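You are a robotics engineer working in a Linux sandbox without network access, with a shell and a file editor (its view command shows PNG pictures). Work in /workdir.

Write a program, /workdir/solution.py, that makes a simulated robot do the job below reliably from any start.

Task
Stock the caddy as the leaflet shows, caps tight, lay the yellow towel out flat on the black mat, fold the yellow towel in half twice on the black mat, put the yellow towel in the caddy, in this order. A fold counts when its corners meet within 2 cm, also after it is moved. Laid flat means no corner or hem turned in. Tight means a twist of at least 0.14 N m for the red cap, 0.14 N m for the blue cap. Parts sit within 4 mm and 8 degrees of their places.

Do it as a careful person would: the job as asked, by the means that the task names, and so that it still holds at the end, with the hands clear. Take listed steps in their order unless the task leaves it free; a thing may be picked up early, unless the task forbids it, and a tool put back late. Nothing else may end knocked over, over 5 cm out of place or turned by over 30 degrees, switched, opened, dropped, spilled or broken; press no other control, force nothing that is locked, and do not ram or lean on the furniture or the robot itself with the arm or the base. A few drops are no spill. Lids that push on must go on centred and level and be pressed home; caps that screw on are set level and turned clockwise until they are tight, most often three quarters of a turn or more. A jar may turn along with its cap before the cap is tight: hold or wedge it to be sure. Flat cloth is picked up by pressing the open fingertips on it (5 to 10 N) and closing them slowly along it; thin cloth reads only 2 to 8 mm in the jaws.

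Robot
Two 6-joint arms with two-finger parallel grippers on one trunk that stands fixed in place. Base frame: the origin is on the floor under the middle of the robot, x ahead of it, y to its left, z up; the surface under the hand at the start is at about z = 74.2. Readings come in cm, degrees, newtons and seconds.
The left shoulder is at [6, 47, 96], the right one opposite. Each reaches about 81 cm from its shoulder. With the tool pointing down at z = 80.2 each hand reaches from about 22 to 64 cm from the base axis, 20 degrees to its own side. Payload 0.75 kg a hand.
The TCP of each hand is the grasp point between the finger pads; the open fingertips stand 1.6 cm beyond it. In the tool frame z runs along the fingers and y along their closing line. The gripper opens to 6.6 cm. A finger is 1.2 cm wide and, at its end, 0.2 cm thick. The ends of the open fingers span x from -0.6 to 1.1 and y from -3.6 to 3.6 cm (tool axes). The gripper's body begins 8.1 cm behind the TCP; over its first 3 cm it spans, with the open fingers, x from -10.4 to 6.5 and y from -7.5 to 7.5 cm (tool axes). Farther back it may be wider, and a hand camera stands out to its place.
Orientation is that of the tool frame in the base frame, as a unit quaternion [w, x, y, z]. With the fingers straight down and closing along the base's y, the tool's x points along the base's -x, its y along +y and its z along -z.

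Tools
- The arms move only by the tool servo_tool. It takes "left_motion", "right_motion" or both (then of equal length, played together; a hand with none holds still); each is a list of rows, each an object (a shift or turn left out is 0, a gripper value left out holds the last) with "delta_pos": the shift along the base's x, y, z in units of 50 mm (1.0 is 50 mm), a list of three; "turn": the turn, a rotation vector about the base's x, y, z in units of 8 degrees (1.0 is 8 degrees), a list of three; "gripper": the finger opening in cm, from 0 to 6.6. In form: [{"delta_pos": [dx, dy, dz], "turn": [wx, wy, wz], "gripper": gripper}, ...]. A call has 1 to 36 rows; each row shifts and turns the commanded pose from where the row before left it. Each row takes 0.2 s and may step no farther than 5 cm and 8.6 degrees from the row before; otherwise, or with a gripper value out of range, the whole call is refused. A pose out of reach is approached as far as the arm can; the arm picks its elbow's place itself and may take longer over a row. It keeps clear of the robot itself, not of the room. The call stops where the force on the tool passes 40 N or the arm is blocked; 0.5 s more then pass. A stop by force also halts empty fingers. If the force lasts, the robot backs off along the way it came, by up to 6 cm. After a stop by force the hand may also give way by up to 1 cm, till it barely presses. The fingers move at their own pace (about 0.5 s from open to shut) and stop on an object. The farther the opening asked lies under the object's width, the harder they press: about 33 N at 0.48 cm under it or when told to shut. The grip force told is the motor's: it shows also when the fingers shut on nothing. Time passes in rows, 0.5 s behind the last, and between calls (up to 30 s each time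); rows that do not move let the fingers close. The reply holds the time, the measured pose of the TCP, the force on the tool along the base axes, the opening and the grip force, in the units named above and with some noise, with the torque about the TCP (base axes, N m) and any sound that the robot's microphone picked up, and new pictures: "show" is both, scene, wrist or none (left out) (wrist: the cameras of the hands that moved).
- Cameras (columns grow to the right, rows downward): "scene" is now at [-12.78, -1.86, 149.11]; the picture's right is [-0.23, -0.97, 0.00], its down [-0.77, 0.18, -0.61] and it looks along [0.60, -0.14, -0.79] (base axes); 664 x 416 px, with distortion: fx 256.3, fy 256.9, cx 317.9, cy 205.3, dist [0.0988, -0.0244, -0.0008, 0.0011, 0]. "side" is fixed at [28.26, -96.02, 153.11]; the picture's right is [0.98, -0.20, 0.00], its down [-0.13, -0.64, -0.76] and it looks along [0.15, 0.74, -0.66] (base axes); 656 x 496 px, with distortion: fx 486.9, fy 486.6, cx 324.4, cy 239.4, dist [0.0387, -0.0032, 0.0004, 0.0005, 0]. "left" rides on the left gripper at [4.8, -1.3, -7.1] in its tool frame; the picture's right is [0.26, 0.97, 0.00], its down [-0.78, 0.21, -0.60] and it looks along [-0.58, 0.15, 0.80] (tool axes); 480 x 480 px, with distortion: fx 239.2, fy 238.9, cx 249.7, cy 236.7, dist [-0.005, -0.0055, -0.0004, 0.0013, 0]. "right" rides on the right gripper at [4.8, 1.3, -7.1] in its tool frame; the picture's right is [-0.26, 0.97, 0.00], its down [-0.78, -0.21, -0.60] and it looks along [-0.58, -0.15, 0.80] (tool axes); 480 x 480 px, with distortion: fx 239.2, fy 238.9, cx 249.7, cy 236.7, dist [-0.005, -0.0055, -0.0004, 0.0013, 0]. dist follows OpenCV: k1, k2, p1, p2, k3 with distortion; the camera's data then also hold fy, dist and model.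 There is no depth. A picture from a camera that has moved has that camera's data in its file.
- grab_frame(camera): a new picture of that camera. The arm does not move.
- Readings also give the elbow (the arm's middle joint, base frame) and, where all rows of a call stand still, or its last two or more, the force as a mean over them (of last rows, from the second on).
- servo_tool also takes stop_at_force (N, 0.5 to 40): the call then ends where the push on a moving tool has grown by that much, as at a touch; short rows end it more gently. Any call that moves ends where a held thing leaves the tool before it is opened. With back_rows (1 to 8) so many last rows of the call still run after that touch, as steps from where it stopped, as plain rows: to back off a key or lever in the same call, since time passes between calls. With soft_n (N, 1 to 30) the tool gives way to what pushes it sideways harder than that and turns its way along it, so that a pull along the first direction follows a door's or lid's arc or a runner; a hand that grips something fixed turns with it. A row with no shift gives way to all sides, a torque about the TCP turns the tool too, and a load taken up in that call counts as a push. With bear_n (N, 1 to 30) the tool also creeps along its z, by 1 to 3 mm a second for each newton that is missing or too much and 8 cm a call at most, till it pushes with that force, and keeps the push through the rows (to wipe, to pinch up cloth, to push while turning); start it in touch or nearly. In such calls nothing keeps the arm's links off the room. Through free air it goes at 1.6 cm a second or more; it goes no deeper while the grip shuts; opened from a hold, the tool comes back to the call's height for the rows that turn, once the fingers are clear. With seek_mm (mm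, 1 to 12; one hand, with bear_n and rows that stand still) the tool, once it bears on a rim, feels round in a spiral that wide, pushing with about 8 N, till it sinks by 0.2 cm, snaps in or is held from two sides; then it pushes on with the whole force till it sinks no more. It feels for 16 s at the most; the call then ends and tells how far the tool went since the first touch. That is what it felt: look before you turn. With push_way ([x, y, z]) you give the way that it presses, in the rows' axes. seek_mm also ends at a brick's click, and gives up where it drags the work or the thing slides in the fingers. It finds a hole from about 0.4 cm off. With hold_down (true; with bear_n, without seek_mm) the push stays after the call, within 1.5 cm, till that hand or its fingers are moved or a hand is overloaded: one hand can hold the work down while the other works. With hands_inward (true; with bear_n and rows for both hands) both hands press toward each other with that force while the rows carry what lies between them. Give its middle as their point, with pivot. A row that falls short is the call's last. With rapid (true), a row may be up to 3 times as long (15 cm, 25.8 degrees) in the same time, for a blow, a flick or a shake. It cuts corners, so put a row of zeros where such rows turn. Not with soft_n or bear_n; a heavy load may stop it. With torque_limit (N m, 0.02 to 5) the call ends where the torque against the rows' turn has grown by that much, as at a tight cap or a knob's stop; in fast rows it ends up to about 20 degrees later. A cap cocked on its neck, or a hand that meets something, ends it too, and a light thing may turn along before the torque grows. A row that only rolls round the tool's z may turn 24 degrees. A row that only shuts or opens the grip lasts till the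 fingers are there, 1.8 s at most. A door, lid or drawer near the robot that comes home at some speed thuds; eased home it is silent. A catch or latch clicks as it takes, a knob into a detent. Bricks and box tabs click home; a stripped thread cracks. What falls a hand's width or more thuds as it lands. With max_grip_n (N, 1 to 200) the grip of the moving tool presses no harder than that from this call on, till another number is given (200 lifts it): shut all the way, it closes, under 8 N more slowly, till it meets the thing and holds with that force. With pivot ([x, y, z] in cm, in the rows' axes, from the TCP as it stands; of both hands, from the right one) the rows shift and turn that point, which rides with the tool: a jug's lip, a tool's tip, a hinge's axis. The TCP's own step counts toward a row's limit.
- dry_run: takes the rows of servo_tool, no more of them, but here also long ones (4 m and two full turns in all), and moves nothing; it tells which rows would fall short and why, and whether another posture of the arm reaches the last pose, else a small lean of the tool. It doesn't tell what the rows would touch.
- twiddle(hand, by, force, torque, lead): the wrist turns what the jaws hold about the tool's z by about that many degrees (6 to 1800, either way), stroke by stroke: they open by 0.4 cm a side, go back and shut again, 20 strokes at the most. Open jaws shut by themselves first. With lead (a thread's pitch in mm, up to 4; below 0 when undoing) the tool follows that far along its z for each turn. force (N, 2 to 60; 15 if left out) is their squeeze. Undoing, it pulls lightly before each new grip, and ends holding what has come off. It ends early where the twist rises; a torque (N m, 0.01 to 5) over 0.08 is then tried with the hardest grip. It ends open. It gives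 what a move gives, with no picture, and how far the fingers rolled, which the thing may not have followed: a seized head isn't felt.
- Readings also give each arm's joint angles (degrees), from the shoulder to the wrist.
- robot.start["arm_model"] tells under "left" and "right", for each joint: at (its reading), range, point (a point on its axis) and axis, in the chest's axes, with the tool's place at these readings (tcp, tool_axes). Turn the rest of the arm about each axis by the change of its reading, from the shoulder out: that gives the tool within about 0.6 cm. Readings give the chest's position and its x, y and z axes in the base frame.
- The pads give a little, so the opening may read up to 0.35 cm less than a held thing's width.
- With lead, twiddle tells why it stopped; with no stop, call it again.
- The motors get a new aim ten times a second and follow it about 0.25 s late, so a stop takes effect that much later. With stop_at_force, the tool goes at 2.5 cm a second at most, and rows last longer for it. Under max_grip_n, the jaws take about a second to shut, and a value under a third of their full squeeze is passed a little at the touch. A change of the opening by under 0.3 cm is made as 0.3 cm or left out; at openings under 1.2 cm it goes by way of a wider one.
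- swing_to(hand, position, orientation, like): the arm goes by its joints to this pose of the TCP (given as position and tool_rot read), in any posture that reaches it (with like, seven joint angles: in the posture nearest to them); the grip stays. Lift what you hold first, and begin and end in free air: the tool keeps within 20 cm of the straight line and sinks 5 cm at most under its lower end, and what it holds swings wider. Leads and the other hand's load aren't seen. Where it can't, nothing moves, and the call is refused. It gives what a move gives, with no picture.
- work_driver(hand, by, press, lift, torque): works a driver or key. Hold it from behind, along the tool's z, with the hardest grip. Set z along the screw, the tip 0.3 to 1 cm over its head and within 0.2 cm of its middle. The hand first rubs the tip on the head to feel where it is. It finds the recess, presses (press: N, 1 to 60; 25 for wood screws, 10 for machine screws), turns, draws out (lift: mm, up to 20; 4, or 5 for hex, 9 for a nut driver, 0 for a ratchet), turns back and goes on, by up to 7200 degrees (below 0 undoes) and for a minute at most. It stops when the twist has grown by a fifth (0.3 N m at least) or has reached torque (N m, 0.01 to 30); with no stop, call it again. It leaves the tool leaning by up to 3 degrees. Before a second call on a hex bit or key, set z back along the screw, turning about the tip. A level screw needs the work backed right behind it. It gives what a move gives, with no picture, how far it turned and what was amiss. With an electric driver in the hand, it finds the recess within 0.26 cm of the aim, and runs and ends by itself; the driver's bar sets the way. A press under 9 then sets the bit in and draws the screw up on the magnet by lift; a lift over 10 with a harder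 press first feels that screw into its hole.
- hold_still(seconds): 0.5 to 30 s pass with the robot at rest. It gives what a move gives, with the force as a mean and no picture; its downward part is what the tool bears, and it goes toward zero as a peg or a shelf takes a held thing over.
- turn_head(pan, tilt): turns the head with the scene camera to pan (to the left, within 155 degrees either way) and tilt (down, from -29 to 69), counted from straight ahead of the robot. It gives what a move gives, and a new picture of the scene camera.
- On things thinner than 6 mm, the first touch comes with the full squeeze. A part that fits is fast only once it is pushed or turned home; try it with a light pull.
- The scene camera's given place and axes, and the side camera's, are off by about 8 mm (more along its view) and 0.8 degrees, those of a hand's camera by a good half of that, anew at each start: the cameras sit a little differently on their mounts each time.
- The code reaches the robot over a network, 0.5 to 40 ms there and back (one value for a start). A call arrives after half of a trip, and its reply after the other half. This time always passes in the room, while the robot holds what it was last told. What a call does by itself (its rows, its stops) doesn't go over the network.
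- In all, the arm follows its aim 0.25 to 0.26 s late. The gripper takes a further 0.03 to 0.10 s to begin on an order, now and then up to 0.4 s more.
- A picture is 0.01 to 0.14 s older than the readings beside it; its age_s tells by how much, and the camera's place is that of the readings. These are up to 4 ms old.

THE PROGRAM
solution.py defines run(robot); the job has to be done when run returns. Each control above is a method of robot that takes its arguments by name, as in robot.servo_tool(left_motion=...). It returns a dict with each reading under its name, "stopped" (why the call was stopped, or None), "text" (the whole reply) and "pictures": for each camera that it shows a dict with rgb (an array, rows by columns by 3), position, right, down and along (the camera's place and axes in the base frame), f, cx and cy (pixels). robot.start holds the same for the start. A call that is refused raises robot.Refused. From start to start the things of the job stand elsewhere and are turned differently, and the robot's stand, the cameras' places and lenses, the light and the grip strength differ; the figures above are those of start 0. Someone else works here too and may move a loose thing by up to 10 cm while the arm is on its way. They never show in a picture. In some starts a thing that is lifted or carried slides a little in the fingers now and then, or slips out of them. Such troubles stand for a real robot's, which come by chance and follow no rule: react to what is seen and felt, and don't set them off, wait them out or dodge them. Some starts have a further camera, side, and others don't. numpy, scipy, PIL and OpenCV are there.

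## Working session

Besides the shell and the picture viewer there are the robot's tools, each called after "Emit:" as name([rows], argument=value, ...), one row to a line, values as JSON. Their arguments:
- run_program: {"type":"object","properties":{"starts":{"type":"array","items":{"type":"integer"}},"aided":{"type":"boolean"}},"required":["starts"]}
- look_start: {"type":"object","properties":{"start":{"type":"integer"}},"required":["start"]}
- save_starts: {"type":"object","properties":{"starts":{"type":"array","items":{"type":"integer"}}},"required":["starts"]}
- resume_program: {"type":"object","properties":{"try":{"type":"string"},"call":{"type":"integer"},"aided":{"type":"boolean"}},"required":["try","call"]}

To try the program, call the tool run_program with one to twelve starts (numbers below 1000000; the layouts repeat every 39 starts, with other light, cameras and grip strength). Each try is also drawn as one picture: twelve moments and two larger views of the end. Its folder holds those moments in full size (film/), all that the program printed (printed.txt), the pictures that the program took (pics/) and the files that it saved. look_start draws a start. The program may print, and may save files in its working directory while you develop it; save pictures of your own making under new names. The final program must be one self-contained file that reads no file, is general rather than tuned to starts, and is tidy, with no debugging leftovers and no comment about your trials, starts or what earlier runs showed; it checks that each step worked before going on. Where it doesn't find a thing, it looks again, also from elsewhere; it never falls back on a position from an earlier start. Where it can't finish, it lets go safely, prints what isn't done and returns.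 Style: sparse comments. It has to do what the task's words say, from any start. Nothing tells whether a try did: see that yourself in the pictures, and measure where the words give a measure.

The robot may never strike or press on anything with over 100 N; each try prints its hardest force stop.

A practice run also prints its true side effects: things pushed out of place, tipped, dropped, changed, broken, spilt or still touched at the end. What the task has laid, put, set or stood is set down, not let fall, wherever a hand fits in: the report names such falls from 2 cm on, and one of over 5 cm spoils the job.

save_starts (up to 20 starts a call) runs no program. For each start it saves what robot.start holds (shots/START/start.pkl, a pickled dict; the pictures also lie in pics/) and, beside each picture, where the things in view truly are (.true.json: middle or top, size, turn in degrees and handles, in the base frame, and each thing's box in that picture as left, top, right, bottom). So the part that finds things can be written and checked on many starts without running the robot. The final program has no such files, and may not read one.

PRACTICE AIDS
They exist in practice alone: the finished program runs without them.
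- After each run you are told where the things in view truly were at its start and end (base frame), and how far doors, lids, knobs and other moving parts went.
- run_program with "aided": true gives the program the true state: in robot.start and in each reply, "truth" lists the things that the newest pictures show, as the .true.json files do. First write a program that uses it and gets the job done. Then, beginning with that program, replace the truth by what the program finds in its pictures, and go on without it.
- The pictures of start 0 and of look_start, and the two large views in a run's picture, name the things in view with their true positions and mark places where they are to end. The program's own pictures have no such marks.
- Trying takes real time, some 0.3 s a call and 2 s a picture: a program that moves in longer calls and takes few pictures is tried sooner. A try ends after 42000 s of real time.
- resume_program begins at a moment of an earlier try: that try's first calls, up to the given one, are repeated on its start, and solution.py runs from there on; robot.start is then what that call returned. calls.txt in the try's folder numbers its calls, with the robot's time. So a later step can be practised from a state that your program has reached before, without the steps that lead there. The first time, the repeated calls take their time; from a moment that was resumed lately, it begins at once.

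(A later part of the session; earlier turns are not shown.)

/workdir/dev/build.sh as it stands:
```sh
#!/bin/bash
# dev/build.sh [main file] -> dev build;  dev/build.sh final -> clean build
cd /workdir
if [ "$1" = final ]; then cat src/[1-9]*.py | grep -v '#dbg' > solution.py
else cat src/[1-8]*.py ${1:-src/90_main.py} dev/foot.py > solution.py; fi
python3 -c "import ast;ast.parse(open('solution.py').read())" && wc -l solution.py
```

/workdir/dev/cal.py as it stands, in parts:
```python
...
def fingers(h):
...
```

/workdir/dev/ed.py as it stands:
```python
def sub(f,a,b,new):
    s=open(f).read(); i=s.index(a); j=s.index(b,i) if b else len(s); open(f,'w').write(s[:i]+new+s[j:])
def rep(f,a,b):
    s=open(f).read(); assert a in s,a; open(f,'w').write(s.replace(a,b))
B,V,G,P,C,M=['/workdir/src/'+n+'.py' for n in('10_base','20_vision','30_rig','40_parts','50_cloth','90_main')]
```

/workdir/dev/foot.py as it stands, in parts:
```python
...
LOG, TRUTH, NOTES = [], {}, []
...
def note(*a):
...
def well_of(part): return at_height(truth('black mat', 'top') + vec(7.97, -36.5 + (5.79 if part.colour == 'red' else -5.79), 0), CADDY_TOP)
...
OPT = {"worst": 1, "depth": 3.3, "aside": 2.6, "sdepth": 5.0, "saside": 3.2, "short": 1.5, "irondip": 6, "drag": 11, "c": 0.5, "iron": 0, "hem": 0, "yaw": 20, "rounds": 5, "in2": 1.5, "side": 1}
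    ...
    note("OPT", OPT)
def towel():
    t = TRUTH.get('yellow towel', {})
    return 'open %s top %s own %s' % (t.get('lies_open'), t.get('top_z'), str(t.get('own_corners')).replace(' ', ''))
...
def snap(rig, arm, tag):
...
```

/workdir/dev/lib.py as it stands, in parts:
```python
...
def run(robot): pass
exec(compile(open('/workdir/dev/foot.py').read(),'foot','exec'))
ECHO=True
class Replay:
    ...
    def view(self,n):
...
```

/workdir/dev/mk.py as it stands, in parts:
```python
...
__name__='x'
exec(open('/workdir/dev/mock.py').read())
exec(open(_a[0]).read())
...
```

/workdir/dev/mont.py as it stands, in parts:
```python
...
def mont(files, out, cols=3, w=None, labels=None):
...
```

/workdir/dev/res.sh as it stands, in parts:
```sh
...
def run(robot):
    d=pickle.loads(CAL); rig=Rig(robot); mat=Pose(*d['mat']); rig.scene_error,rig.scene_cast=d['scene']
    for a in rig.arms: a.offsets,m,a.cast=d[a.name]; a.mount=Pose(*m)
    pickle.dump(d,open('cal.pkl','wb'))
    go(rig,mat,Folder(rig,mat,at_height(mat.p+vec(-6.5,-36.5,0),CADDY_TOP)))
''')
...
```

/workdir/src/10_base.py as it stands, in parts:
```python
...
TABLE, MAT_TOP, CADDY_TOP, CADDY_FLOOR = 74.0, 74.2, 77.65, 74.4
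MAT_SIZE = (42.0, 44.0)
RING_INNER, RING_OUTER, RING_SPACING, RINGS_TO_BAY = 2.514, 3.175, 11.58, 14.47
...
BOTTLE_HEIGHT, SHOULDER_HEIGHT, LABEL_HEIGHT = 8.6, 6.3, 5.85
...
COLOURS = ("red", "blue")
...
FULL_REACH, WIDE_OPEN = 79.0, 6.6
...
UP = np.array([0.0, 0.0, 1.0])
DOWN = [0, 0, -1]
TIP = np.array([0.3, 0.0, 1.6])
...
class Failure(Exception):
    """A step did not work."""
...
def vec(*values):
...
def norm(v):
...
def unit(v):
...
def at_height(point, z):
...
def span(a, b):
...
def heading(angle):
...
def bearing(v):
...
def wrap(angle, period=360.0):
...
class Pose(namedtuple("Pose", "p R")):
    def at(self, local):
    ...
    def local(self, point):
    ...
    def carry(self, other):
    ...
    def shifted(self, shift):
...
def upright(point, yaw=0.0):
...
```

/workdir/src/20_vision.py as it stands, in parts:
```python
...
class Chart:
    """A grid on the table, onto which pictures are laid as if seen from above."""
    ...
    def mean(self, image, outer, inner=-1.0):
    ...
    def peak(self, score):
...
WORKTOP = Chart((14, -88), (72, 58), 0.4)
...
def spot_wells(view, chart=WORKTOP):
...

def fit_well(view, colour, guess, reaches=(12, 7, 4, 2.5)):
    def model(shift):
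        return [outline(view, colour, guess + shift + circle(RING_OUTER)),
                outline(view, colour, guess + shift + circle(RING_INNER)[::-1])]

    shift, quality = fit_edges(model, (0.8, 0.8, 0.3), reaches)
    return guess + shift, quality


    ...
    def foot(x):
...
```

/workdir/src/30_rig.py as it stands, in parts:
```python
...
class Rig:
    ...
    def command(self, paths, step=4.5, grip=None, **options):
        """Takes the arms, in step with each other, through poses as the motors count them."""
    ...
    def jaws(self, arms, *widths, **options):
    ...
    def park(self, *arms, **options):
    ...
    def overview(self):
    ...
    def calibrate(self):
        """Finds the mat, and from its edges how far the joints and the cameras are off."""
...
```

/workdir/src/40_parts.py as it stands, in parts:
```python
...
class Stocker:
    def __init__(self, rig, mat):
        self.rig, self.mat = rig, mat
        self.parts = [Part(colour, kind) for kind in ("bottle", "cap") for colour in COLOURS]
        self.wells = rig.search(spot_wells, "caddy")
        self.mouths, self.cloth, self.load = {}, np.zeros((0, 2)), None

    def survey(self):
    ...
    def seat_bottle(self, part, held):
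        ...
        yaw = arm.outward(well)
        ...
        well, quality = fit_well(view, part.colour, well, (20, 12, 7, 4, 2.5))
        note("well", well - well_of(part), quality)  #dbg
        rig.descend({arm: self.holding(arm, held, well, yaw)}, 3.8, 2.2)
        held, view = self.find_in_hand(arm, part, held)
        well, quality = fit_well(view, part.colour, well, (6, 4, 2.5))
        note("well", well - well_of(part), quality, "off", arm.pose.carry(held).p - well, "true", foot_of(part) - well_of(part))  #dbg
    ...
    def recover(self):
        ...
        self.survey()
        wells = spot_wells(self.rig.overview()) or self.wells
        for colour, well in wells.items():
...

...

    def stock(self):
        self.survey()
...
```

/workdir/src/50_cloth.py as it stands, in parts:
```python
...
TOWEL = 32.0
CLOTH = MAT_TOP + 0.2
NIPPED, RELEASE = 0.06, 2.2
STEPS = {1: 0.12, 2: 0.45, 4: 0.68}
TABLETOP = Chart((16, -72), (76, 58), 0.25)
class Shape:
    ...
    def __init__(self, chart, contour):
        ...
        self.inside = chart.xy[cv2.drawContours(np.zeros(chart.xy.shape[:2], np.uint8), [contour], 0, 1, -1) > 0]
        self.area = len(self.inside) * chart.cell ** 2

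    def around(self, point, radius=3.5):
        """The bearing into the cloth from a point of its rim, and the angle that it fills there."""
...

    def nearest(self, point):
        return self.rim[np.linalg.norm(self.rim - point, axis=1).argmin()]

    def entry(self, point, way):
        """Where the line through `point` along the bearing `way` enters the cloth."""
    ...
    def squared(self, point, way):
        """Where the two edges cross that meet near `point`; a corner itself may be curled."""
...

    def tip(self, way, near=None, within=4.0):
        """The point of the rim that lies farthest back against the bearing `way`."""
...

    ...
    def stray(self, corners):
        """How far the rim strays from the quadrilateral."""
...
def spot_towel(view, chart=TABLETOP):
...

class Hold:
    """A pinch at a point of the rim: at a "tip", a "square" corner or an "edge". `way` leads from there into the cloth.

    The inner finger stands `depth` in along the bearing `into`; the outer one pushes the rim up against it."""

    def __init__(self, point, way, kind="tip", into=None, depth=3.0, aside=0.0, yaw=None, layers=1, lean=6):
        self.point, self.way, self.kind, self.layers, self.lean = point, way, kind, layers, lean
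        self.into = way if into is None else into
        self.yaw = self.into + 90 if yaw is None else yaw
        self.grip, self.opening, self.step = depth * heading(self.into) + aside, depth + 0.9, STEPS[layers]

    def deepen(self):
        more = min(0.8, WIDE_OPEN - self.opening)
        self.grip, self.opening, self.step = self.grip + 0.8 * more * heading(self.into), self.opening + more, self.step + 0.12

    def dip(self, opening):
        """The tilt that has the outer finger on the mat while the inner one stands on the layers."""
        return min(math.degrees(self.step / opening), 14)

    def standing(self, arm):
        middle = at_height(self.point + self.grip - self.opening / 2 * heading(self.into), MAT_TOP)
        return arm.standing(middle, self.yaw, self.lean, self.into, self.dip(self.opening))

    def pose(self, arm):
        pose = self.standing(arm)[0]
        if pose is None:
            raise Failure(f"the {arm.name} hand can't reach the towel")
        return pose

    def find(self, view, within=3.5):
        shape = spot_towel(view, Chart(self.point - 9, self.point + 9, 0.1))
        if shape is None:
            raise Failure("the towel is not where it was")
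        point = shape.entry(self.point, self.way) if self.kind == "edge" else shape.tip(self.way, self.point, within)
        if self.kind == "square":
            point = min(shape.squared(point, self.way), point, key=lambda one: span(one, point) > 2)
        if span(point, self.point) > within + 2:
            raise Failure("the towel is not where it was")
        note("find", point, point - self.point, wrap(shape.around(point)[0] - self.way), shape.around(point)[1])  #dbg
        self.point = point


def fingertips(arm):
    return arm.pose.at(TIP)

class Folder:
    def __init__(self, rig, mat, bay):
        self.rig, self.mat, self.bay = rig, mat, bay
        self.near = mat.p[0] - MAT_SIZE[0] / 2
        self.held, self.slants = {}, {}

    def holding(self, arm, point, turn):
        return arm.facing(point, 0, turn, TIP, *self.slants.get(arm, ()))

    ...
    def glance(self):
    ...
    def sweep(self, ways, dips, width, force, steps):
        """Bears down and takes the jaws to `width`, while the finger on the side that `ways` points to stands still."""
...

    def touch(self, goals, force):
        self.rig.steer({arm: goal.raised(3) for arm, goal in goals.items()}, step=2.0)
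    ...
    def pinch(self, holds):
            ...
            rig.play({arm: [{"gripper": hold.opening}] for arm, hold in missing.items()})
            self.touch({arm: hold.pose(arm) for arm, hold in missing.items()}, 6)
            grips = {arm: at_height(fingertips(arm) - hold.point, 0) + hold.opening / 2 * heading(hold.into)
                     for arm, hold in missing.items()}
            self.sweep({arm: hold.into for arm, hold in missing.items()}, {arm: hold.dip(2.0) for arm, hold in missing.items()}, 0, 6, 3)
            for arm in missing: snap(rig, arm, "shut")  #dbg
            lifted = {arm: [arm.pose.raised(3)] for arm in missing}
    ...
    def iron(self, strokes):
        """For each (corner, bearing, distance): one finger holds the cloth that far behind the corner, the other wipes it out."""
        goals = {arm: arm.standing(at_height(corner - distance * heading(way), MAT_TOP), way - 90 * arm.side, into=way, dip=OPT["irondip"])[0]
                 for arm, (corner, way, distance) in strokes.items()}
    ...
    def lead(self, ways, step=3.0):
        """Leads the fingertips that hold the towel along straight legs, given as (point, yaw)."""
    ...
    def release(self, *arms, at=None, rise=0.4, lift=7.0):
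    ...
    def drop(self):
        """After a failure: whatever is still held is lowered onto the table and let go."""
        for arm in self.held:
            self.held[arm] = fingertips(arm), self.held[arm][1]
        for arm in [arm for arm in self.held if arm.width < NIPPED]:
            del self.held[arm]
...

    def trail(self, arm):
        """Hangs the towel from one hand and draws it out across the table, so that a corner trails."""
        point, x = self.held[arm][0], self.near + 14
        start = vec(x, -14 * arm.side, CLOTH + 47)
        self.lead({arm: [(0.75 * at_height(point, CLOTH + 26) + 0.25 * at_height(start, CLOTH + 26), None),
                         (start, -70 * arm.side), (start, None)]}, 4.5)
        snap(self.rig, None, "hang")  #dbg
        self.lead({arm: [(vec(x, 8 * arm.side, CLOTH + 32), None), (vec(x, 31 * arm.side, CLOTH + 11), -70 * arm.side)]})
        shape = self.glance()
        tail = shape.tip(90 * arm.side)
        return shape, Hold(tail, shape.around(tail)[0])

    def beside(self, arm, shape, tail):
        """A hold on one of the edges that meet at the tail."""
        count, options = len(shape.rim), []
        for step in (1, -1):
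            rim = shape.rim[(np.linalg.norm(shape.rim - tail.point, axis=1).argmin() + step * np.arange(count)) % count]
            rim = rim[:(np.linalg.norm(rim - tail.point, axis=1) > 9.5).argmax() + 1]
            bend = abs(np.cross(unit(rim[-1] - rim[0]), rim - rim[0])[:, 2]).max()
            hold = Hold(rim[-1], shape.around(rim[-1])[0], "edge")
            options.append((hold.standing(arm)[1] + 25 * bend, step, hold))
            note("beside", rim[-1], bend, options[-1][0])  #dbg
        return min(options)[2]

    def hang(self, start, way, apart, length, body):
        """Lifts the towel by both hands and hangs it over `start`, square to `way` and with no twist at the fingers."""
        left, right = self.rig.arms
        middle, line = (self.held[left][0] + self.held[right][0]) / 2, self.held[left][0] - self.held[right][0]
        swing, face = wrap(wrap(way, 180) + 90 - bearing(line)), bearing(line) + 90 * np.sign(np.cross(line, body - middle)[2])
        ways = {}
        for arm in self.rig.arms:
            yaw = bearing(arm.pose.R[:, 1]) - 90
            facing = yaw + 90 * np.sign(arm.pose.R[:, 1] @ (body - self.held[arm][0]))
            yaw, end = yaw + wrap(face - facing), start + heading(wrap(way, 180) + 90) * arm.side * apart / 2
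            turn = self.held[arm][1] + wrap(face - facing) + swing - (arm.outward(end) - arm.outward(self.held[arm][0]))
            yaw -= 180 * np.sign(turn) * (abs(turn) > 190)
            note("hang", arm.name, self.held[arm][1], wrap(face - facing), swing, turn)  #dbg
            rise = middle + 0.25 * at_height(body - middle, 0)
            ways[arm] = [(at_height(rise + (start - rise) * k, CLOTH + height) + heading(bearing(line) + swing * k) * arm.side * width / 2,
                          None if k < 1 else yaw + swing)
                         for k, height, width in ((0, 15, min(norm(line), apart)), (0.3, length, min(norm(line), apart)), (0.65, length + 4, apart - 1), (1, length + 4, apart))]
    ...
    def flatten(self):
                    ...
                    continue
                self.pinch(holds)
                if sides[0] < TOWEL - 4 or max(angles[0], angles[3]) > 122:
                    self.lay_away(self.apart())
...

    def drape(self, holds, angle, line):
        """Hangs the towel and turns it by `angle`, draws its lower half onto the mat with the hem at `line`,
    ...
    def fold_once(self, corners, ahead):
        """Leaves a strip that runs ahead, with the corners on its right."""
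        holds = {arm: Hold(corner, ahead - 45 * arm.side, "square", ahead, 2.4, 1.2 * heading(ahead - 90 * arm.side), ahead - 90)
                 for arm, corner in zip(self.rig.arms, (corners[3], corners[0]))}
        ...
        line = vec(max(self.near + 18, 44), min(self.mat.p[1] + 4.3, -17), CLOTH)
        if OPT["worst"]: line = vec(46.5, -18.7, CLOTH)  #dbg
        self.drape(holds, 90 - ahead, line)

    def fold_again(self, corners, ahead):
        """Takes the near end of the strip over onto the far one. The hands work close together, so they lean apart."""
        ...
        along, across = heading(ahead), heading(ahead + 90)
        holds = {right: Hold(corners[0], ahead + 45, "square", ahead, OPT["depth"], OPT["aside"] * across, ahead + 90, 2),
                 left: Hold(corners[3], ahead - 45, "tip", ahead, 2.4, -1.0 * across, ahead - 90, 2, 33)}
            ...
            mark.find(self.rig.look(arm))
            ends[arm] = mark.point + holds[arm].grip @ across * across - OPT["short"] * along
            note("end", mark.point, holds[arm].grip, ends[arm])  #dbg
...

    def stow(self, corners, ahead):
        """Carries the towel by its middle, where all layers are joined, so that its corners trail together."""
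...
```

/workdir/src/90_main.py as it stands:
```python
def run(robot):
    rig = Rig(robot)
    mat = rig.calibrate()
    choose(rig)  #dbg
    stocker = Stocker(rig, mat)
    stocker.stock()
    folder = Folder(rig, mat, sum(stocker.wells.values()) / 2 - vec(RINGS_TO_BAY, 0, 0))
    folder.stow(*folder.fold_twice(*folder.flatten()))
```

```bash
cd /workdir && python3 - <<'E'
exec(open('/workdir/dev/ed.py').read())
rep(V,'''def fit_well(view''','''def spot_caps(view, chart=WORKTOP):
    """Where the wells are, told by the caps on their bottles."""
    paints = {colour: chart.lay(view, view.share[colour], CADDY_FLOOR + BOTTLE_HEIGHT) for colour in COLOURS}
    peaks = {colour: chart.peak(chart.mean(paint, 1.9) - chart.mean(paint, 4.0, 3.1)) for colour, paint in paints.items()}
    wells = {colour: at_height(place, CADDY_TOP) for colour, (place, score) in peaks.items() if score > 0.7}
    return wells if len(wells) == 2 and abs(span(*wells.values()) - RING_SPACING) < 1.5 else None


def fit_well(view''')
sub(P,'        wells = spot_wells(self.rig.overview())','    def stock(self)','''        self.follow(spot_wells(self.rig.overview()))

    def follow(self, wells):
        """Takes over the places of the wells, if the caddy has been moved."""
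        if wells and max(span(wells[colour], self.wells[colour]) for colour in COLOURS) > 3.5:
            self.wells = wells

    def bay(self):
        self.follow(spot_caps(self.rig.overview()))
        red, blue = (self.wells[colour] for colour in COLOURS)
        return upright(at_height((red + blue) / 2, CADDY_FLOOR), bearing(red - blue) - 90).carry(upright(vec(-RINGS_TO_BAY, 0, 0)))

''')
rep(P,'''        note("well", well - well_of(part), quality)  #dbg
''','''        note("well", well - well_of(part), quality)  #dbg
        if quality < 0.5:
            raise Failure("the caddy is not where it was")
''')
# ---- cloth
sub(C,'class Hold:','def fingertips(arm)','''class Hold:
    """A pinch at a point of the rim: at a "tip", a "square" corner or an "edge". `way` leads from there into the cloth.

    The inner finger stands `depth` in along the bearing `into`; the outer one pushes the rim up against it."""

    def __init__(self, point, way, kind="tip", into=None, depth=2.8, aside=0.0, yaw=None, layers=1, lean=6):
        self.point, self.way, self.kind, self.lean = point, way, kind, lean
        self.into = way if into is None else into
        self.yaw = self.into + 90 if yaw is None else yaw
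        self.grip, self.opening, self.step = depth * heading(self.into) + aside, depth + 0.9, STEPS[layers]

    def deepen(self):
        self.grip, self.opening, self.step = self.grip + 0.6 * heading(self.into), self.opening + 0.8, self.step + 0.12

    def dip(self, opening):
        """The tilt that has the outer finger on the mat while the inner one stands on the layers."""
        return min(math.degrees(self.step / opening), 12)

    def middle(self):
        return self.point + self.grip - self.opening / 2 * heading(self.into)

    def standing(self, arm):
        return arm.standing(at_height(self.middle(), MAT_TOP), self.yaw, self.lean, self.into, self.dip(self.opening))

    def pose(self, arm):
        pose = self.standing(arm)[0]
        if pose is None:
            raise Failure(f"the {arm.name} hand can't reach the towel")
        return pose

    def find(self, view, within=3.5):
        shape = spot_towel(view, Chart(self.point - 9, self.point + 9, 0.1))
        if shape is None:
            raise Failure("the towel is not where it was")
        point = shape.entry(self.point, self.way) if self.kind == "edge" else shape.tip(self.way, self.point, within)
        if self.kind == "square":
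            point = min(shape.squared(point, self.way), point, key=lambda one: span(one, point) > 2)
        if self.kind == "bunch":
            point = shape.centred(point, self.way)
        if span(point, self.point) > within + 2:
            raise Failure("the towel is not where it was")
        note("find", self.kind, point, point - self.point, wrap(shape.around(point)[0] - self.way), shape.around(point)[1])  #dbg
        self.point = point


class Tuck(Hold):
    """A pinch that closes across the way into the cloth, and gathers all layers into a ridge."""

    def __init__(self, point, way, kind, depth, opening, lean=6):
        super().__init__(point, way, kind, depth=depth, yaw=way, lean=lean)
        self.opening = opening

    def deepen(self):
        self.grip, self.opening = self.grip + 0.5 * heading(self.way), min(self.opening + 0.8, WIDE_OPEN)

    def dip(self, opening):
        return 0

    def middle(self):
        return self.point + self.grip


''')
rep(C,'STEPS = {1: 0.12, 2: 0.45, 4: 0.68}','STEPS = {1: 0.12, 2: 0.45}')
rep(C,'''    def nearest(self, point):
        return self.rim[np.linalg.norm(self.rim - point, axis=1).argmin()]

''','')
rep(C,'''    def tip(self, way, near''','''    def centred(self, point, way):
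        """A tip, shifted sideways to the middle of the cloth just behind it."""
        offsets = (self.inside - point[:2]) @ np.array([heading(way)[:2], heading(way + 90)[:2]]).T
        behind = offsets[(abs(offsets[:, 0] - 2) < 0.8) & (abs(offsets[:, 1]) < 5), 1]
        return point + behind.sum() / max(len(behind), 1) * heading(way + 90)

    def tip(self, way, near''')
rep(C,'''    def __init__(self, rig, mat, bay):
        self.rig, self.mat, self.bay = rig, mat, bay''','''    def __init__(self, rig, mat):
        self.rig, self.mat = rig, mat''')
rep(C,'self.held, self.slants = {}, {}','self.held, self.slants, self.tried = {}, {}, []')
rep(C,'''            self.touch({arm: hold.pose(arm) for arm, hold in missing.items()}, 6)
            grips = {arm: at_height(fingertips(arm) - hold.point, 0) + hold.opening / 2 * heading(hold.into)
                     for arm, hold in missing.items()}
            self.sweep({arm: hold.into for arm, hold in missing.items()}, {arm: hold.dip(2.0) for arm, hold in missing.items()}, 0, 6, 3)
''','''            self.touch({arm: hold.pose(arm) for arm, hold in missing.items()}, 7)
            grips = {arm: hold.grip + at_height(fingertips(arm) - hold.middle(), 0) for arm, hold in missing.items()}
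            if any(isinstance(hold, Tuck) for hold in missing.values()):
                self.gather(missing)
            else:
                self.sweep({arm: hold.into for arm, hold in missing.items()}, {arm: hold.dip(2.0) for arm, hold in missing.items()}, 0, 6, 3)
''')
rep(C,'''    def touch(self, goals, force):''','''    def gather(self, arms):
        for _ in range(3):
            if self.rig.jaws(arms, 0, 0, bear_n=7, push_way=DOWN, max_grip_n=200)["stopped"] is None:
                return

    def touch(self, goals, force):''')
sub(C,'    def trail(self, arm)','    def drape(self','''    def trail(self, arm):
        """Hangs the towel from one hand and draws it out across the table, so that a corner trails."""
        point, x = self.held[arm][0], self.near + 14
        start = vec(x, -14 * arm.side, CLOTH + 47)
        self.lead({arm: [(0.75 * at_height(point, CLOTH + 26) + 0.25 * at_height(start, CLOTH + 26), None),
                         (start, -70 * arm.side), (start, None)]}, 4.5)
        snap(self.rig, None, "hang")  #dbg
        self.lead({arm: [(vec(x, 8 * arm.side, CLOTH + 32), None), (vec(x, 31 * arm.side, CLOTH + 11), -70 * arm.side)]})
        shape = self.glance()
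        tail = shape.tip(90 * arm.side)
        note("kite", norm(fingertips(arm) - tail), tail, *shape.around(tail))  #dbg
        if norm(fingertips(arm) - tail) > 1.5 * TOWEL:
            raise Failure("the towel is not in the fingers")
        return shape, tail

    def beside(self, arm, shape, tail):
        """A hold on one of the edges that meet at the tail."""
        count, options = len(shape.rim), []
        for step in (1, -1):
            rim = shape.rim[(np.linalg.norm(shape.rim - tail, axis=1).argmin() + step * np.arange(count)) % count]
            rim = rim[:(np.linalg.norm(rim - tail, axis=1) > 9.5).argmax() + 1]
            bend = abs(np.cross(unit(rim[-1] - rim[0]), rim - rim[0])[:, 2]).max()
            hold = Tuck(rim[-1], shape.around(rim[-1])[0], "edge", 1.3, 4.4)
            options.append((hold.standing(arm)[1] + 25 * bend, step, hold))
            note("beside", rim[-1], bend, options[-1][0])  #dbg
        return min(options)[2]

    def hang(self, start, way, length, body):
        """Lifts the towel by both hands and hangs it taut over `start`, square to `way`, with no twist at the fingers."""
        left, right = (self.held[arm][0] for arm in self.rig.arms)
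        line, across, apart = bearing(left - right), wrap(way, 180) + 90, np.clip(span(left, right) - 1.5, 18, 27)
        swing, face = wrap(across - line), line + 90 * np.sign(np.cross(left - right, body - right)[2])
        rise, ways = 0.375 * (left + right) + 0.25 * body, {}
        for arm, (point, turn) in self.held.items():
            facing = bearing(arm.pose.R[:, 1] * np.sign(arm.pose.R[:, 1] @ (body - point)))
            yaw, outward = arm.outward(point) + turn, arm.outward(start + heading(across) * arm.side * apart / 2)
            change = wrap(face - facing) + swing
            change -= 180 * np.sign(yaw + change - outward) * (abs(yaw + change - outward) > 190)
            note("hang", arm.name, turn, wrap(face - facing), swing, yaw + change - outward)  #dbg
            ways[arm] = [(at_height(rise + (start - rise) * k, CLOTH + height) + heading(line + swing * k) * arm.side * width / 2,
                          arm.outward(point) + turn + (0.2 + 0.8 * k) * change)
                         for k, height, width in ((0, 15, apart - 1), (0.3, length, apart - 1), (0.65, length + 4, apart - 1), (1, length + 4, apart))]
        self.lead(ways, 4.0)
        return self.stretch(heading(across))

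    def stretch(self, across):
        """Parts the hands till the towel holds them back, and gives the length between them."""
        left, right = arms = self.rig.arms
        for _ in range(11):
            self.rig.command({arm: [arm.aim.shifted(0.8 * arm.side * across)] for arm in arms})
            lag = (left.aim.p - left.read.p - right.aim.p + right.read.p) @ across
            note("stretch", span(fingertips(left), fingertips(right)), lag)  #dbg
            if lag > 2.1:
                break
        middle, apart = (self.held[left][0] + self.held[right][0]) / 2, span(fingertips(left), fingertips(right)) - 0.5 * lag - 0.3
        self.lead({arm: [(middle + across * arm.side * apart / 2, None)] for arm in arms})
        snap(self.rig, None, "hang")  #dbg
        return apart

    def shake(self, way):
        aims = {arm: arm.aim for arm in self.held}
        self.rig.command({arm: [aim.shifted(by * heading(way)) for by in (-7, -7, 1, -7, 1, 1, 0, 0, 0, 0)] for arm, aim in aims.items()},
                         step=14, rapid=True)

    def lay(self, start, way, length, drag):
        """Lays the hanging towel down from `start` along the bearing `way`, and draws it that way all the while."""
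        middle = sum(point for point, _ in self.held.values()) / 2
        legs = [(length * k * (2 - k) + drag * k, max(length * (1 - k), 2)) for k in (0.02, 0.15, 0.3, 0.5, 0.7, 0.85, 1)]
        ways = {arm: [(at_height(point - middle + start + by * heading(way), CLOTH + height), arm.outward(point) + turn) for by, height in legs]
                for arm, (point, turn) in self.held.items()}
        self.lead(ways, 2.5)
        return {arm: stops[-1][0] for arm, stops in ways.items()}

    def lay_away(self, body):
        start = vec(self.near + 3, 0, CLOTH)
        self.hang(start, 0, TOWEL - 1, body)
        if OPT["shake"]: self.shake(180)  #dbg
        self.lay(start, 0, TOWEL - 1, min(6, 35 - start[0]))

    def lay_out(self, body):
        """Lays the towel toward the robot onto the mat."""
        start = vec(self.near + TOWEL + 9, np.clip(-13, self.mat.p[1] - 4, self.mat.p[1] + 4.3), CLOTH)
        self.hang(start, 180, TOWEL - 1, body)
        if OPT["shake"]: self.shake(0)  #dbg
        self.release(*self.rig.arms, at=self.lay(start, 180, TOWEL - 1, 6.5), rise=0.8, lift=5)

    def first_hold(self, shape):
        options = []
        for point in shape.rim[::4]:
            way, angle = shape.around(point)
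            arm = min(self.rig.arms, key=lambda one: span(point, one.shoulder))
            cost = angle + 6 * max(span(point, arm.shoulder) - 58, 0) + 60 * sum(span(point, other) < 3 for other in self.tried)
            options.append((cost - 4 * span(point, shape.middle), len(options), arm, point, way))
        arm, point, way = min(options)[2:]
        self.tried.append(point)
        return arm, Tuck(point, way, "tip", 2.2, 4.4)

    def spread(self, shape):
        """Gets two neighbouring corners into the hands, and lays the towel open by them."""
        rig = self.rig
        arm, hold = self.first_hold(shape)
        self.pinch({arm: hold})
        for swaps in range(3):
            other = rig.arms[arm is rig.left]
            shape, tail = self.trail(arm)
            if swaps == 2 or norm(fingertips(arm) - tail) > (39 if swaps else 42.5):
                break
            self.lead({arm: [(vec(self.near + 14, 26 * arm.side, CLOTH + 2), None)]})
            self.release(arm)
            rig.park(arm)
            self.pinch({other: Hold(tail, shape.around(tail)[0])})
            arm = other
        self.pinch({other: self.beside(other, shape, tail)})
        start, way = vec(self.near + 5, 7 * other.side, CLOTH), -12 * other.side
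        self.hang(start, way, 0.8 * TOWEL, shape.middle)
        self.lay(start, way, 0.8 * TOWEL, 4)
        self.release(other)
        rig.park(other)
        shape = self.glance()
        corner = shape.tip(way)
        note("second", corner, *shape.around(corner), norm(corner - fingertips(arm)))  #dbg
        if norm(corner - fingertips(arm)) > TOWEL + 5:
            raise Failure("the towel doesn't open")
        self.pinch({other: Hold(corner, shape.around(corner)[0])})
        self.lay_away(shape.middle)
        self.release(*rig.arms, rise=0.9, lift=5)

    def hems(self, corners, ahead, yaws):
        return {arm: Hold(corner, ahead - 45 * arm.side, "square", ahead, 2.4, 1.2 * heading(ahead - 90 * arm.side), ahead + yaw)
                for arm, corner, yaw in zip(self.rig.arms, (corners[3], corners[0]), yaws)}

    def on_mat(self, corners):
        return all((abs(self.mat.local(corner)[:2]) < vec(*MAT_SIZE) / 2 + 0.4).all() for corner in corners)

    def flatten(self):
        """Gives the corners and the bearing of the towel, once it lies flat on the mat."""
        lays = 0
        for _ in range(OPT["rounds"]):
            try:
                shape = self.survey()
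                corners, ahead = shape.corners()
                sides, diagonals = ([span(corners[k - step], corners[k]) for k in range(4)] for step in (1, 2))
                note("state", shape.area, ahead, vec(*sides), vec(*diagonals[:2]), vec(*(shape.around(c)[1] for c in corners)), shape.stray(corners), self.on_mat(corners))  #dbg
                flat = min(sides) > TOWEL - 2 and min(diagonals) > 1.34 * TOWEL and shape.stray(corners) < 1.4 and shape.area > 0.99 * TOWEL ** 2
                if flat and self.on_mat(corners) and abs(ahead) < 12:
                    return corners, ahead
                holds = self.hems(corners, ahead, (-90, 90))
                reached = all(hold.standing(arm)[1] < 60 for arm, hold in holds.items())
                if sides[0] < TOWEL - 5 or shape.area < 0.7 * TOWEL ** 2 or not reached or lays == 4:
                    lays = 0
                    self.spread(shape)
                    continue
                self.pinch(holds)
                lays += 1
                if sides[0] < TOWEL - 2.5 or lays == 3:
                    self.lay_away(shape.middle)
                    self.release(*holds, rise=0.9, lift=5)
                elif lays == 2:
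                    self.lay_away(shape.middle)
                    self.lay_out(vec(self.near + 20, 0, CLOTH))
                else:
                    self.lay_out(shape.middle)
            except Failure as failure:
                note("FAIL", failure)  #dbg
                self.drop()
        raise Failure("the towel doesn't come to lie flat")

    def folded(self, sizes):
        """Gives the corners and the bearing of the towel, if it lies on the mat as a rectangle of these sides."""
        shape = self.survey()
        corners, ahead = shape.corners()
        sides = vec(*(span(corners[k - 1], corners[k]) for k in range(4)))
        note("folded", shape.area, ahead, sides, shape.stray(corners), *(corner[:2] for corner in corners))  #dbg
        if abs(sides - np.tile(sizes, 2)).max() > 3.5 or shape.stray(corners) > 2.5 or not self.on_mat(corners):
            raise Failure("the fold is not even")
        return corners, ahead

''')
rep(C,'''        self.area = len(self.inside) * chart.cell ** 2
''','''        self.area, self.middle = len(self.inside) * chart.cell ** 2, at_height(self.inside.mean(0), CLOTH)
''')
sub(C,'''        holds = {arm: Hold(corner, ahead - 45 * arm.side, "square", ahead, 2.4, 1.2 * heading(ahead - 90 * arm.side), ahead - 90)''','''        self.pinch(holds)
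        line =''','''        holds = self.hems(corners, ahead, (-90, -90))
''')
rep(C,'''        if OPT["worst"]: line = vec(46.5, -18.7, CLOTH)  #dbg
''','')
rep(C,'''OPT["depth"], OPT["aside"] * across''','3.3, 2.6 * across')
rep(C,'''mark.point + holds[arm].grip @ across * across - OPT["short"] * along''','''mark.point + 0.65 * holds[arm].grip @ across * across - 1.5 * along''')
sub(C,'    def stow(self',None,'''    def stow(self, corners, ahead, bay):
        """Carries the towel by all four corners at once, and lays it down along a diagonal of the bay."""
        arm, way, length = self.rig.right, ahead + 135, 20.0
        self.pinch({arm: Tuck(corners[1], way, "bunch", 2.3, WIDE_OPEN, -3)})
        start, slope = self.held[arm][0], bay.R @ heading(-45)
        yaw = arm.outward(start) + self.held[arm][1] + wrap(bearing(-slope) - way)
        self.lead({arm: [(at_height(start + 1.5 * heading(way), CLOTH + 8), None)]}, 2.0)
        snap(self.rig, arm, "peeled")  #dbg
        self.lead({arm: [(at_height(start + 7 * heading(way), CLOTH + length + 7), None), (bay.p - 10.5 * slope + (length + 7) * UP, yaw)]
                   + [(bay.p - 10.5 * slope + (length + 2) * UP, yaw)] * 2}, 2.0)
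        snap(self.rig, None, "hang")  #dbg
        self.lead({arm: [(bay.p + by * slope + height * UP, yaw)
                         for by, height in ((-9.5, length), (-3, length - 2.5), (3, length - 7), (7, 6), (8, 2.5))]}, 1.5)
        self.release(arm, rise=0.8)
        shape = self.survey()
        note("stowed", shape.area, bay.local(shape.middle), abs(bay.local(shape.rim)[:, :2]).max())  #dbg
        if abs(bay.local(shape.middle)[:2]).max() > 5 or shape.area < 0.14 * TOWEL ** 2:
            raise Failure("the towel doesn't lie in the caddy")
''')
rep(C,'OPT["irondip"]','1.5')
open(M,'w').write('''# ---------------------------------------------------------------- the job

def fold_and_stow(folder, stocker):
    for tries_left in range(OPT["tries"])[::-1]:
        try:
            folder.fold_once(*folder.flatten())
            folder.fold_again(*folder.folded((TOWEL / 2, TOWEL)))
            folder.stow(*folder.folded((TOWEL / 2, TOWEL / 2)), stocker.bay())
            return
        except Failure as failure:
            note("FAIL", failure)  #dbg
            folder.drop()
            if not tries_left:
                raise


def run(robot):
    rig, undone = Rig(robot), ["stocking the caddy", "laying out, folding and stowing the towel"]
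    try:
        mat = rig.calibrate()
        choose(rig)  #dbg
        stocker = Stocker(rig, mat)
        stocker.stock()
        undone.pop(0)
        fold_and_stow(Folder(rig, mat), stocker)
        print("Done.")
    except (Failure, robot.Refused) as failure:
        print(f"Not done: {', '.join(undone)} ({failure}).")
    with suppress(Failure, robot.Refused):
        rig.park(*rig.arms)
''')
rep(C,'''        for arm in self.held:
            self.held[arm] = fingertips(arm), self.held[arm][1]
''','''        self.slants = {}
        for arm in self.held:
            self.held[arm] = fingertips(arm), self.held[arm][1]
''')
sub('/workdir/dev/foot.py','OPT = {','def towel()','''OPT = {"rounds": 7, "tries": 1, "shake": 0}
def choose(rig):
    rng = np.random.default_rng(int(abs(rig.left.offsets[5]) * 1e6))
    OPT.update(shake=int(rng.integers(2)))
    note("OPT", OPT)
''')
rep('/workdir/dev/res.sh','Folder(rig,mat,at_height(mat.p+vec(-6.5,-36.5,0),CADDY_TOP))','Folder(rig,mat)')
E
cat dev/mock.py
```

```text
import sys
exec(open('/workdir/dev/lib.py').read())
from scipy.spatial.transform import Rotation as Ro
S0=shot(0)
def _hand():
    P=[[x,y,z] for x in np.linspace(-10.4,7,18) for y in np.linspace(-7.5,7.5,16) for z in(-8.1,-9.5,-11.1,-13) if x in(-10.4,7) or abs(y)==7.5 or z==-8.1]
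    P+=[[5*np.cos(a),5*np.sin(a),z] for a in np.linspace(0,6.2,20) for z in np.arange(-24,-12,2.)]
    P+=[[x,y,z] for z in np.arange(-8,1.7,1.) for x in(-1,1) for y in(-3.5,0,3.5)]
    return np.array(P)
HANDP=_hand()
from scipy.spatial import cKDTree
def gap(a,b):
    return 99 if norm(a.p-b.p)>35 else cKDTree(a.at(HANDP)).query(b.at(HANDP))[0].min()
class Mock:
    Refused=RuntimeError
    def __init__(self,mat,seed,S=32.,N=15):
        self.rng=rng=np.random.default_rng(seed); self.mat=mat; self.N=N; self.clock=0.; self.film=[]; self.gap=(99,)
        g=np.mgrid[0:N,0:N].reshape(2,-1).T*S/(N-1); self.uv=g; idx=np.arange(N*N).reshape(N,N)
        E=[(idx[:-1],idx[1:],1),(idx[:,:-1],idx[:,1:],1),(idx[:-1,:-1],idx[1:,1:],.7),(idx[1:,:-1],idx[:-1,1:],.7),(idx[:-2],idx[2:],.08),(idx[:,:-2],idx[:,2:],.08)]
        self.a=np.concatenate([e[0].ravel() for e in E]); self.b=np.concatenate([e[1].ravel() for e in E]); self.k=np.concatenate([np.full(e[0].size,e[2]) for e in E])
        self.l=np.linalg.norm(g[self.a]-g[self.b],axis=1)
        self.quads=np.stack([idx[:-1,:-1],idx[1:,:-1],idx[1:,1:],idx[:-1,1:]],-1).reshape(-1,4); self.cs=[idx[0,0],idx[-1,0],idx[-1,-1],idx[0,-1]]
        u,v=(g[:,0]+g[:,1]-S)/2**.5,(g[:,0]-g[:,1])/2**.5
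        self.x=np.column_stack([56+v*.3+np.sin(u/3+rng.random()*6),25+u*.6,77+2*np.sin(v*.9)+rng.random(N*N)*.3]); self.v=0*self.x
        self.arms={'left':Arm('left',1),'right':Arm('right',-1)}; self.pose={n:a.parked for n,a in self.arms.items()}; self.w={n:6.6 for n in self.arms}; self.att={n:None for n in self.arms}
        self.mount={n:rawpose_rel(n) for n in self.arms}
        for _ in range(40): self.step()
        self.start=self.reply()
    def step(self,dt=.025):
        x0=self.x.copy(); self.v[:,2]-=981*dt*.6; self.v*=.9; x=self.x+self.v*dt; n=len(x); push=np.zeros(n)
        for it in range(14):
            d=x[self.b]-x[self.a]; L=np.linalg.norm(d,axis=1)+1e-9; c=d*((L-self.l)/L*self.k*.27)[:,None]
            for j in range(3): x[:,j]+=np.bincount(self.a,c[:,j],n)-np.bincount(self.b,c[:,j],n)
            for nme,at in self.att.items():
                if at is not None:
                    tip=self.pose[nme].at(TIP); r=x-tip; L=np.linalg.norm(r,axis=1)+1e-9; x=tip+r*np.minimum(1,at[1]/L)[:,None]
            pen=np.maximum(74.35-x[:,2],0); x[:,2]+=pen; t=x[:,:2]-x0[:,:2]; L=np.linalg.norm(t,axis=1)+1e-9; push+=pen*.8; use=np.minimum(L,push); push-=use; x[:,:2]-=t*(use/L)[:,None]
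        self.v=(x-x0)/dt; self.x=x; self.clock+=dt
    def reply(self,pics={}):
        r={'stopped':None,'clock':self.clock,'pictures':pics,'truth':[{'name':'yellow towel','own_corners':self.x[self.cs].round(1).tolist(),'top_z':round(self.x[:,2].max(),1)}]}
        for n,p in self.pose.items():
            q=Ro.from_matrix(p.R).as_quat(); r[n+'_position']=p.p.tolist(); r[n+'_tool_rot']=[q[3],*q[:3]]; r[n+'_grip_width']=self.w[n] if self.att[n] is None else .25; r[n+'_finger_force']=0; r[n+'_ft_force']=r[n+'_torque']=[0,0,0]
        return r
    def servo_tool(self,left_motion=None,right_motion=None,**o):
        M={n:m for n,m in(('left',left_motion),('right',right_motion)) if m}
        assert len({len(m) for m in M.values()})==1 and len(next(iter(M.values())))<=36
        for k in range(len(next(iter(M.values())))):
            for s in range(8):
                for n,m in M.items():
                    d,t=np.array(m[k].get('delta_pos',[0,0,0]))*5,np.array(m[k].get('turn',[0,0,0]))*8; assert norm(d)<=5 and norm(t)<=8.6*(3 if o.get('rapid') else 1)
                    self.pose[n]=self.pose[n].nudged(np.r_[d,t]/8)
                if any(a is not None for a in self.att.values()) or abs(self.v).max()>3: self.step()
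                else: self.clock+=.025
            for n,m in M.items():
                q=self.arms[n].joints(self.pose[n])
                if not(-97<q[1]<72 and 20<q[2]<170 and abs(q[4])<124 and abs(q[5])<172) or norm(self.arms[n].forward(q).p-self.pose[n].p)>.1: print('!! limit',n,q,self.pose[n].p)
                w=m[k].get('gripper')
                if w is not None:
                    if w==0 and self.w[n]>0:
                        d=np.linalg.norm((self.x-self.pose[n].at(TIP))[:,:2],axis=1); near=np.where(d<max(1.6,d.min()+.01))[0]
                        if d.min()<2.2: self.att[n]=(near,np.maximum((np.linalg.norm(self.uv[:,None]-self.uv[near],axis=2)+d[near]*.5).min(1),.01))
                    if w>0: self.att[n]=None
                    self.w[n]=w
            g=gap(self.pose['left'],self.pose['right'])
            if g<self.gap[0]: self.gap=(g,self.pose['left'].p,self.pose['right'].p)
        for _ in range(20): self.step()
        return self.reply()
    def grab_frame(self,camera):
        p=dict(S0['pictures'][camera]); pose=SCENE if camera=='scene' else self.pose[camera].carry(self.mount[camera])
        v=View({**p,'rgb':p['rgb'][:2,:2]},pose,np.zeros(3)); im=np.zeros_like(p['rgb']); im[:]=(72,100,84)
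        def poly(pts,col):
            if (pose.local(pts)[:,2]>1).all(): cv2.fillConvexPoly(im,(np.clip(v.project(pts),-3000,3000)*16).astype(np.int32),col,cv2.LINE_AA,4)
        for i in range(6):
            for j in range(6): poly(self.mat.at((np.array([[0,0,0],[1,0,0],[1,1,0],[0,1,0]])+vec(i-3,j-3,0))/6*vec(42,44,0)),(60,60,60))
        for q in self.quads: poly(self.x[q],(200,170,70))
        if camera=='scene': self.film.append(im[80:400,120:520,::-1].copy())
        p.update(rgb=im,position=pose.p,right=pose.R[:,0],down=pose.R[:,1],along=pose.R[:,2]); return self.reply({camera:p})
def rawpose_rel(n):
    w,x,y,z=S0[n+'_tool_rot']; return Pose(vec(*S0[n+'_position']),Ro.from_quat([x,y,z,w]).as_matrix()).relative(rawpose(S0['pictures'][n]))
SCENE=rawpose(S0['pictures']['scene'])
def setup(mx,my,seed=0):
    mat=upright(vec(mx,my,MAT_TOP)); m=Mock(mat,seed); LOG.clear(); rig=Rig(_Tap(m)); rig.scene_cast=np.zeros(3)
    for a in rig.arms: a.mount,a.cast=m.mount[a.name],np.zeros(3)
    return m,rig,Folder(rig,mat,mat.p+vec(-6.5,-36.5,0))
if __name__=='__main__':
    mx,my=float(sys.argv[1]),float(sys.argv[2]); m,rig,f=setup(mx,my,int(sys.argv[3]))
    ECHO=False
    for kv in sys.argv[4:]: OPT[kv.split('=')[0]]=float(kv.split('=')[1])
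    try: f.stow(*f.fold_twice(*f.flatten()))
    except Exception: traceback.print_exc()
    print('\n'.join(n[:150] for n in NOTES if n.split()[1] in('FAIL','kite','second','state','half','quarter','beside','@survey'))); print('clock',m.clock)
    mont(m.film,'/workdir/v/mock.png',6,260)
```

```bash
cd /workdir && python3 - <<'E'
exec(open('/workdir/dev/ed.py').read())
rep(C,'> 190)','> 175)')
K='/workdir/dev/mock.py'
rep(K,"assert norm(d)<=5 and","assert norm(d)<=5*(3 if o.get('rapid') else 1) and")
rep(K,"r={'stopped':None,","r={'stopped':None,'text':'',")
rep(K,'''        return r
    def servo''','''        if all(a is not None for a in self.att.values()):
            D=np.linalg.norm(self.uv[self.att['left'][0]].mean(0)-self.uv[self.att['right'][0]].mean(0)); d=self.pose['left'].at(TIP)-self.pose['right'].at(TIP); e=max(norm(d)-D,0)*.35*unit(d)
            r['left_position']=(self.pose['left'].p-e).tolist(); r['right_position']=(self.pose['right'].p+e).tolist()
        return r
    def servo''')
rep(K,"Folder(rig,mat,mat.p+vec(-6.5,-36.5,0))","Folder(rig,mat)")
sub(K,"    try: f.stow",None,'''    class St:
        def bay(self): return upright(at_height(f.mat.p+vec(-6.5,-36.5,0),CADDY_FLOOR))
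    exec(open('/workdir/src/90_main.py').read()); OPT['rounds']=int(OPT['rounds'])
    try: fold_and_stow(f,St())
    except Exception: print(traceback.format_exc()[-600:])
    print('\\n'.join(n[:130] for n in NOTES if n.split()[1] in('FAIL','kite','second','state','folded','stowed','hang'))); print('clock',m.clock,'gap',m.gap)
    mont(m.film,'/workdir/v/mock.png',8,200)
''')
E
(python3 dev/mock.py 44.5 -8 0 > /tmp/m0.txt 2>&1 &) ; python3 dev/mock.py 49.5 -23 1 shake=1 2>&1 | tail -40; sleep 20; cat /tmp/m0.txt | tail -40
```

```text
1 state 537.88 -37.18 [20.59 21.98 24.96 21.92] [25.90 36.32] [139.73 113.42 112.25 111.08] 2.82 False
15 kite 40.06 [43.75 -7.50 74.40] 95.33 103.48
37 kite 39.09 [50.00 5.75 74.40] -114.04 104.65
47 hang right 46.33 -163.41 -8.59 -160.81
47 hang left 15.33 123.42 -8.59 119.80
65 second [44.00 8.50 74.40] -16.72 102.90 28.10
75 hang right -123.36 -150.58 -26.78 -143.68
75 hang left 118.54 43.32 -26.78 145.54
95 state 993.88 7.50 [30.44 25.92 29.01 32.60] [40.61 42.52] [139.15 130.96 125.12 105.82] 1.78 False
107 hang left -33.18 3.69 -11.37 -48.44
107 hang right 59.40 3.87 -11.37 76.19
126 state 1043.38 0.00 [31.75 32.25 31.76 32.75] [45.62 45.25] [104.65 109.91 108.16 104.65] 3.09 True
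138 hang left -25.50 0.38 -0.38 -35.48
138 hang right 62.78 0.56 -0.38 36.92
147 hang left -58.91 -5.50 0.00 -53.35
147 hang right 60.34 4.00 0.00 79.58
168 state 1038.31 0.00 [31.75 32.50 31.25 32.75] [45.61 45.09] [105.24 102.31 103.48 105.82] 2.75 True
180 hang left -25.18 -0.70 0.52 -35.35
180 hang right 62.18 -0.52 0.52 37.22
198 state 1077.62 0.00 [31.25 32.50 31.76 33.25] [45.63 45.43] [108.16 112.84 104.07 111.08] 0.75 False
210 hang left -43.51 -0.18 -0.00 -49.11
210 hang right 43.64 0.18 -0.00 75.42
231 state 1036.50 0.00 [31.50 32.25 31.50 33.00] [45.61 45.09] [109.33 105.24 99.98 104.07] 2.93 True
245 kite 40.39 [45.50 7.75 74.40] -86.90 114.01
267 kite 41.32 [49.25 -8.25 74.40] 100.44 76.59
277 hang left -46.33 163.03 8.97 160.81
277 hang right -15.85 -122.42 8.97 -119.82
295 second [44.00 -10.50 74.40] 26.28 105.24 29.96
305 hang left 123.31 150.88 26.50 145.09
305 hang right 72.27 -52.78 26.50 35.39
321 state 535.06 42.71 [5.37 30.48 28.36 40.71] [42.36 32.77] [138.56 112.25 91.79 98.22] 3.66 False
335 kite 41.71 [48.75 8.75 74.40] -99.72 112.25
357 kite 40.05 [43.50 -7.50 74.40] 79.26 110.50
367 hang left -46.33 153.56 18.44 160.81
367 hang right -27.27 -125.19 18.44 -120.25
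386 second [37.25 -5.25 74.40] 7.62 108.75 30.25
396 hang left 123.21 135.06 42.13 143.04
396 hang right 44.52 -49.75 42.13 34.58
413 FAIL the towel doesn't come to lie flat
clock 521.0999999997999 gap (np.float64(0.4735445338237701), array([ 32.8 ,   9.36, 106.38]), array([ 32.79,  -8.76, 106.2 ]))
1 state 535.94 -33.18 [21.27 22.34 32.66 12.43] [24.53 37.52] [125.70 114.01 106.99 105.82] 7.08 False
15 kite 40.77 [38.00 -8.25 74.40] 80.62 90.62
37 kite 40.06 [38.75 7.50 74.40] -85.77 115.76
47 hang right 43.07 -155.39 -16.61 -166.23
47 hang left 36.05 118.28 -16.61 125.41
66 second [41.25 6.25 74.40] -15.56 99.98 25.28
76 hang right -120.09 20.67 -23.86 -150.64
76 hang left 123.59 39.24 -23.86 152.48
96 state 1019.75 0.00 [32.78 30.79 27.31 30.28] [42.65 42.85] [109.91 135.05 135.64 102.90] 2.59 False
108 hang left -41.54 1.81 -1.81 -50.72
108 hang right 45.15 1.81 -1.81 68.58
126 state 1002.75 0.00 [31.25 32.50 31.50 32.50] [45.26 45.09] [108.75 103.48 101.14 106.41] 3.25 True
138 hang left -23.13 -0.04 -0.14 -28.99
138 hang right 44.14 0.32 -0.14 29.72
145 hang left -57.30 -4.46 0.00 -53.66
145 hang right 58.03 3.70 0.00 71.13
163 state 1068.25 0.00 [31.50 32.01 32.50 32.50] [45.43 45.43] [106.99 111.08 109.33 104.65] 0.75 True
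196 folded 559.00 0.00 [16.50 32.05 14.14 33.76] 2.06 [28.00 -18.75] [60.00 -17.00] [62.00 -3.00] [28.25 -2.25]
241 folded 273.38 -2.94 [17.05 13.56 17.02 15.32] 2.03 [32.50 -19.75] [46.00 -21.00] [49.00 -4.25] [33.75 -2.75]
264 stowed 396.12 [-1.67 4.85 0.00] 21.25
clock 316.3999999999861 gap (np.float64(2.1092497073695546), array([30.06, -6.23, 80.27]), array([ 30.28, -16.63,  80.14]))
```

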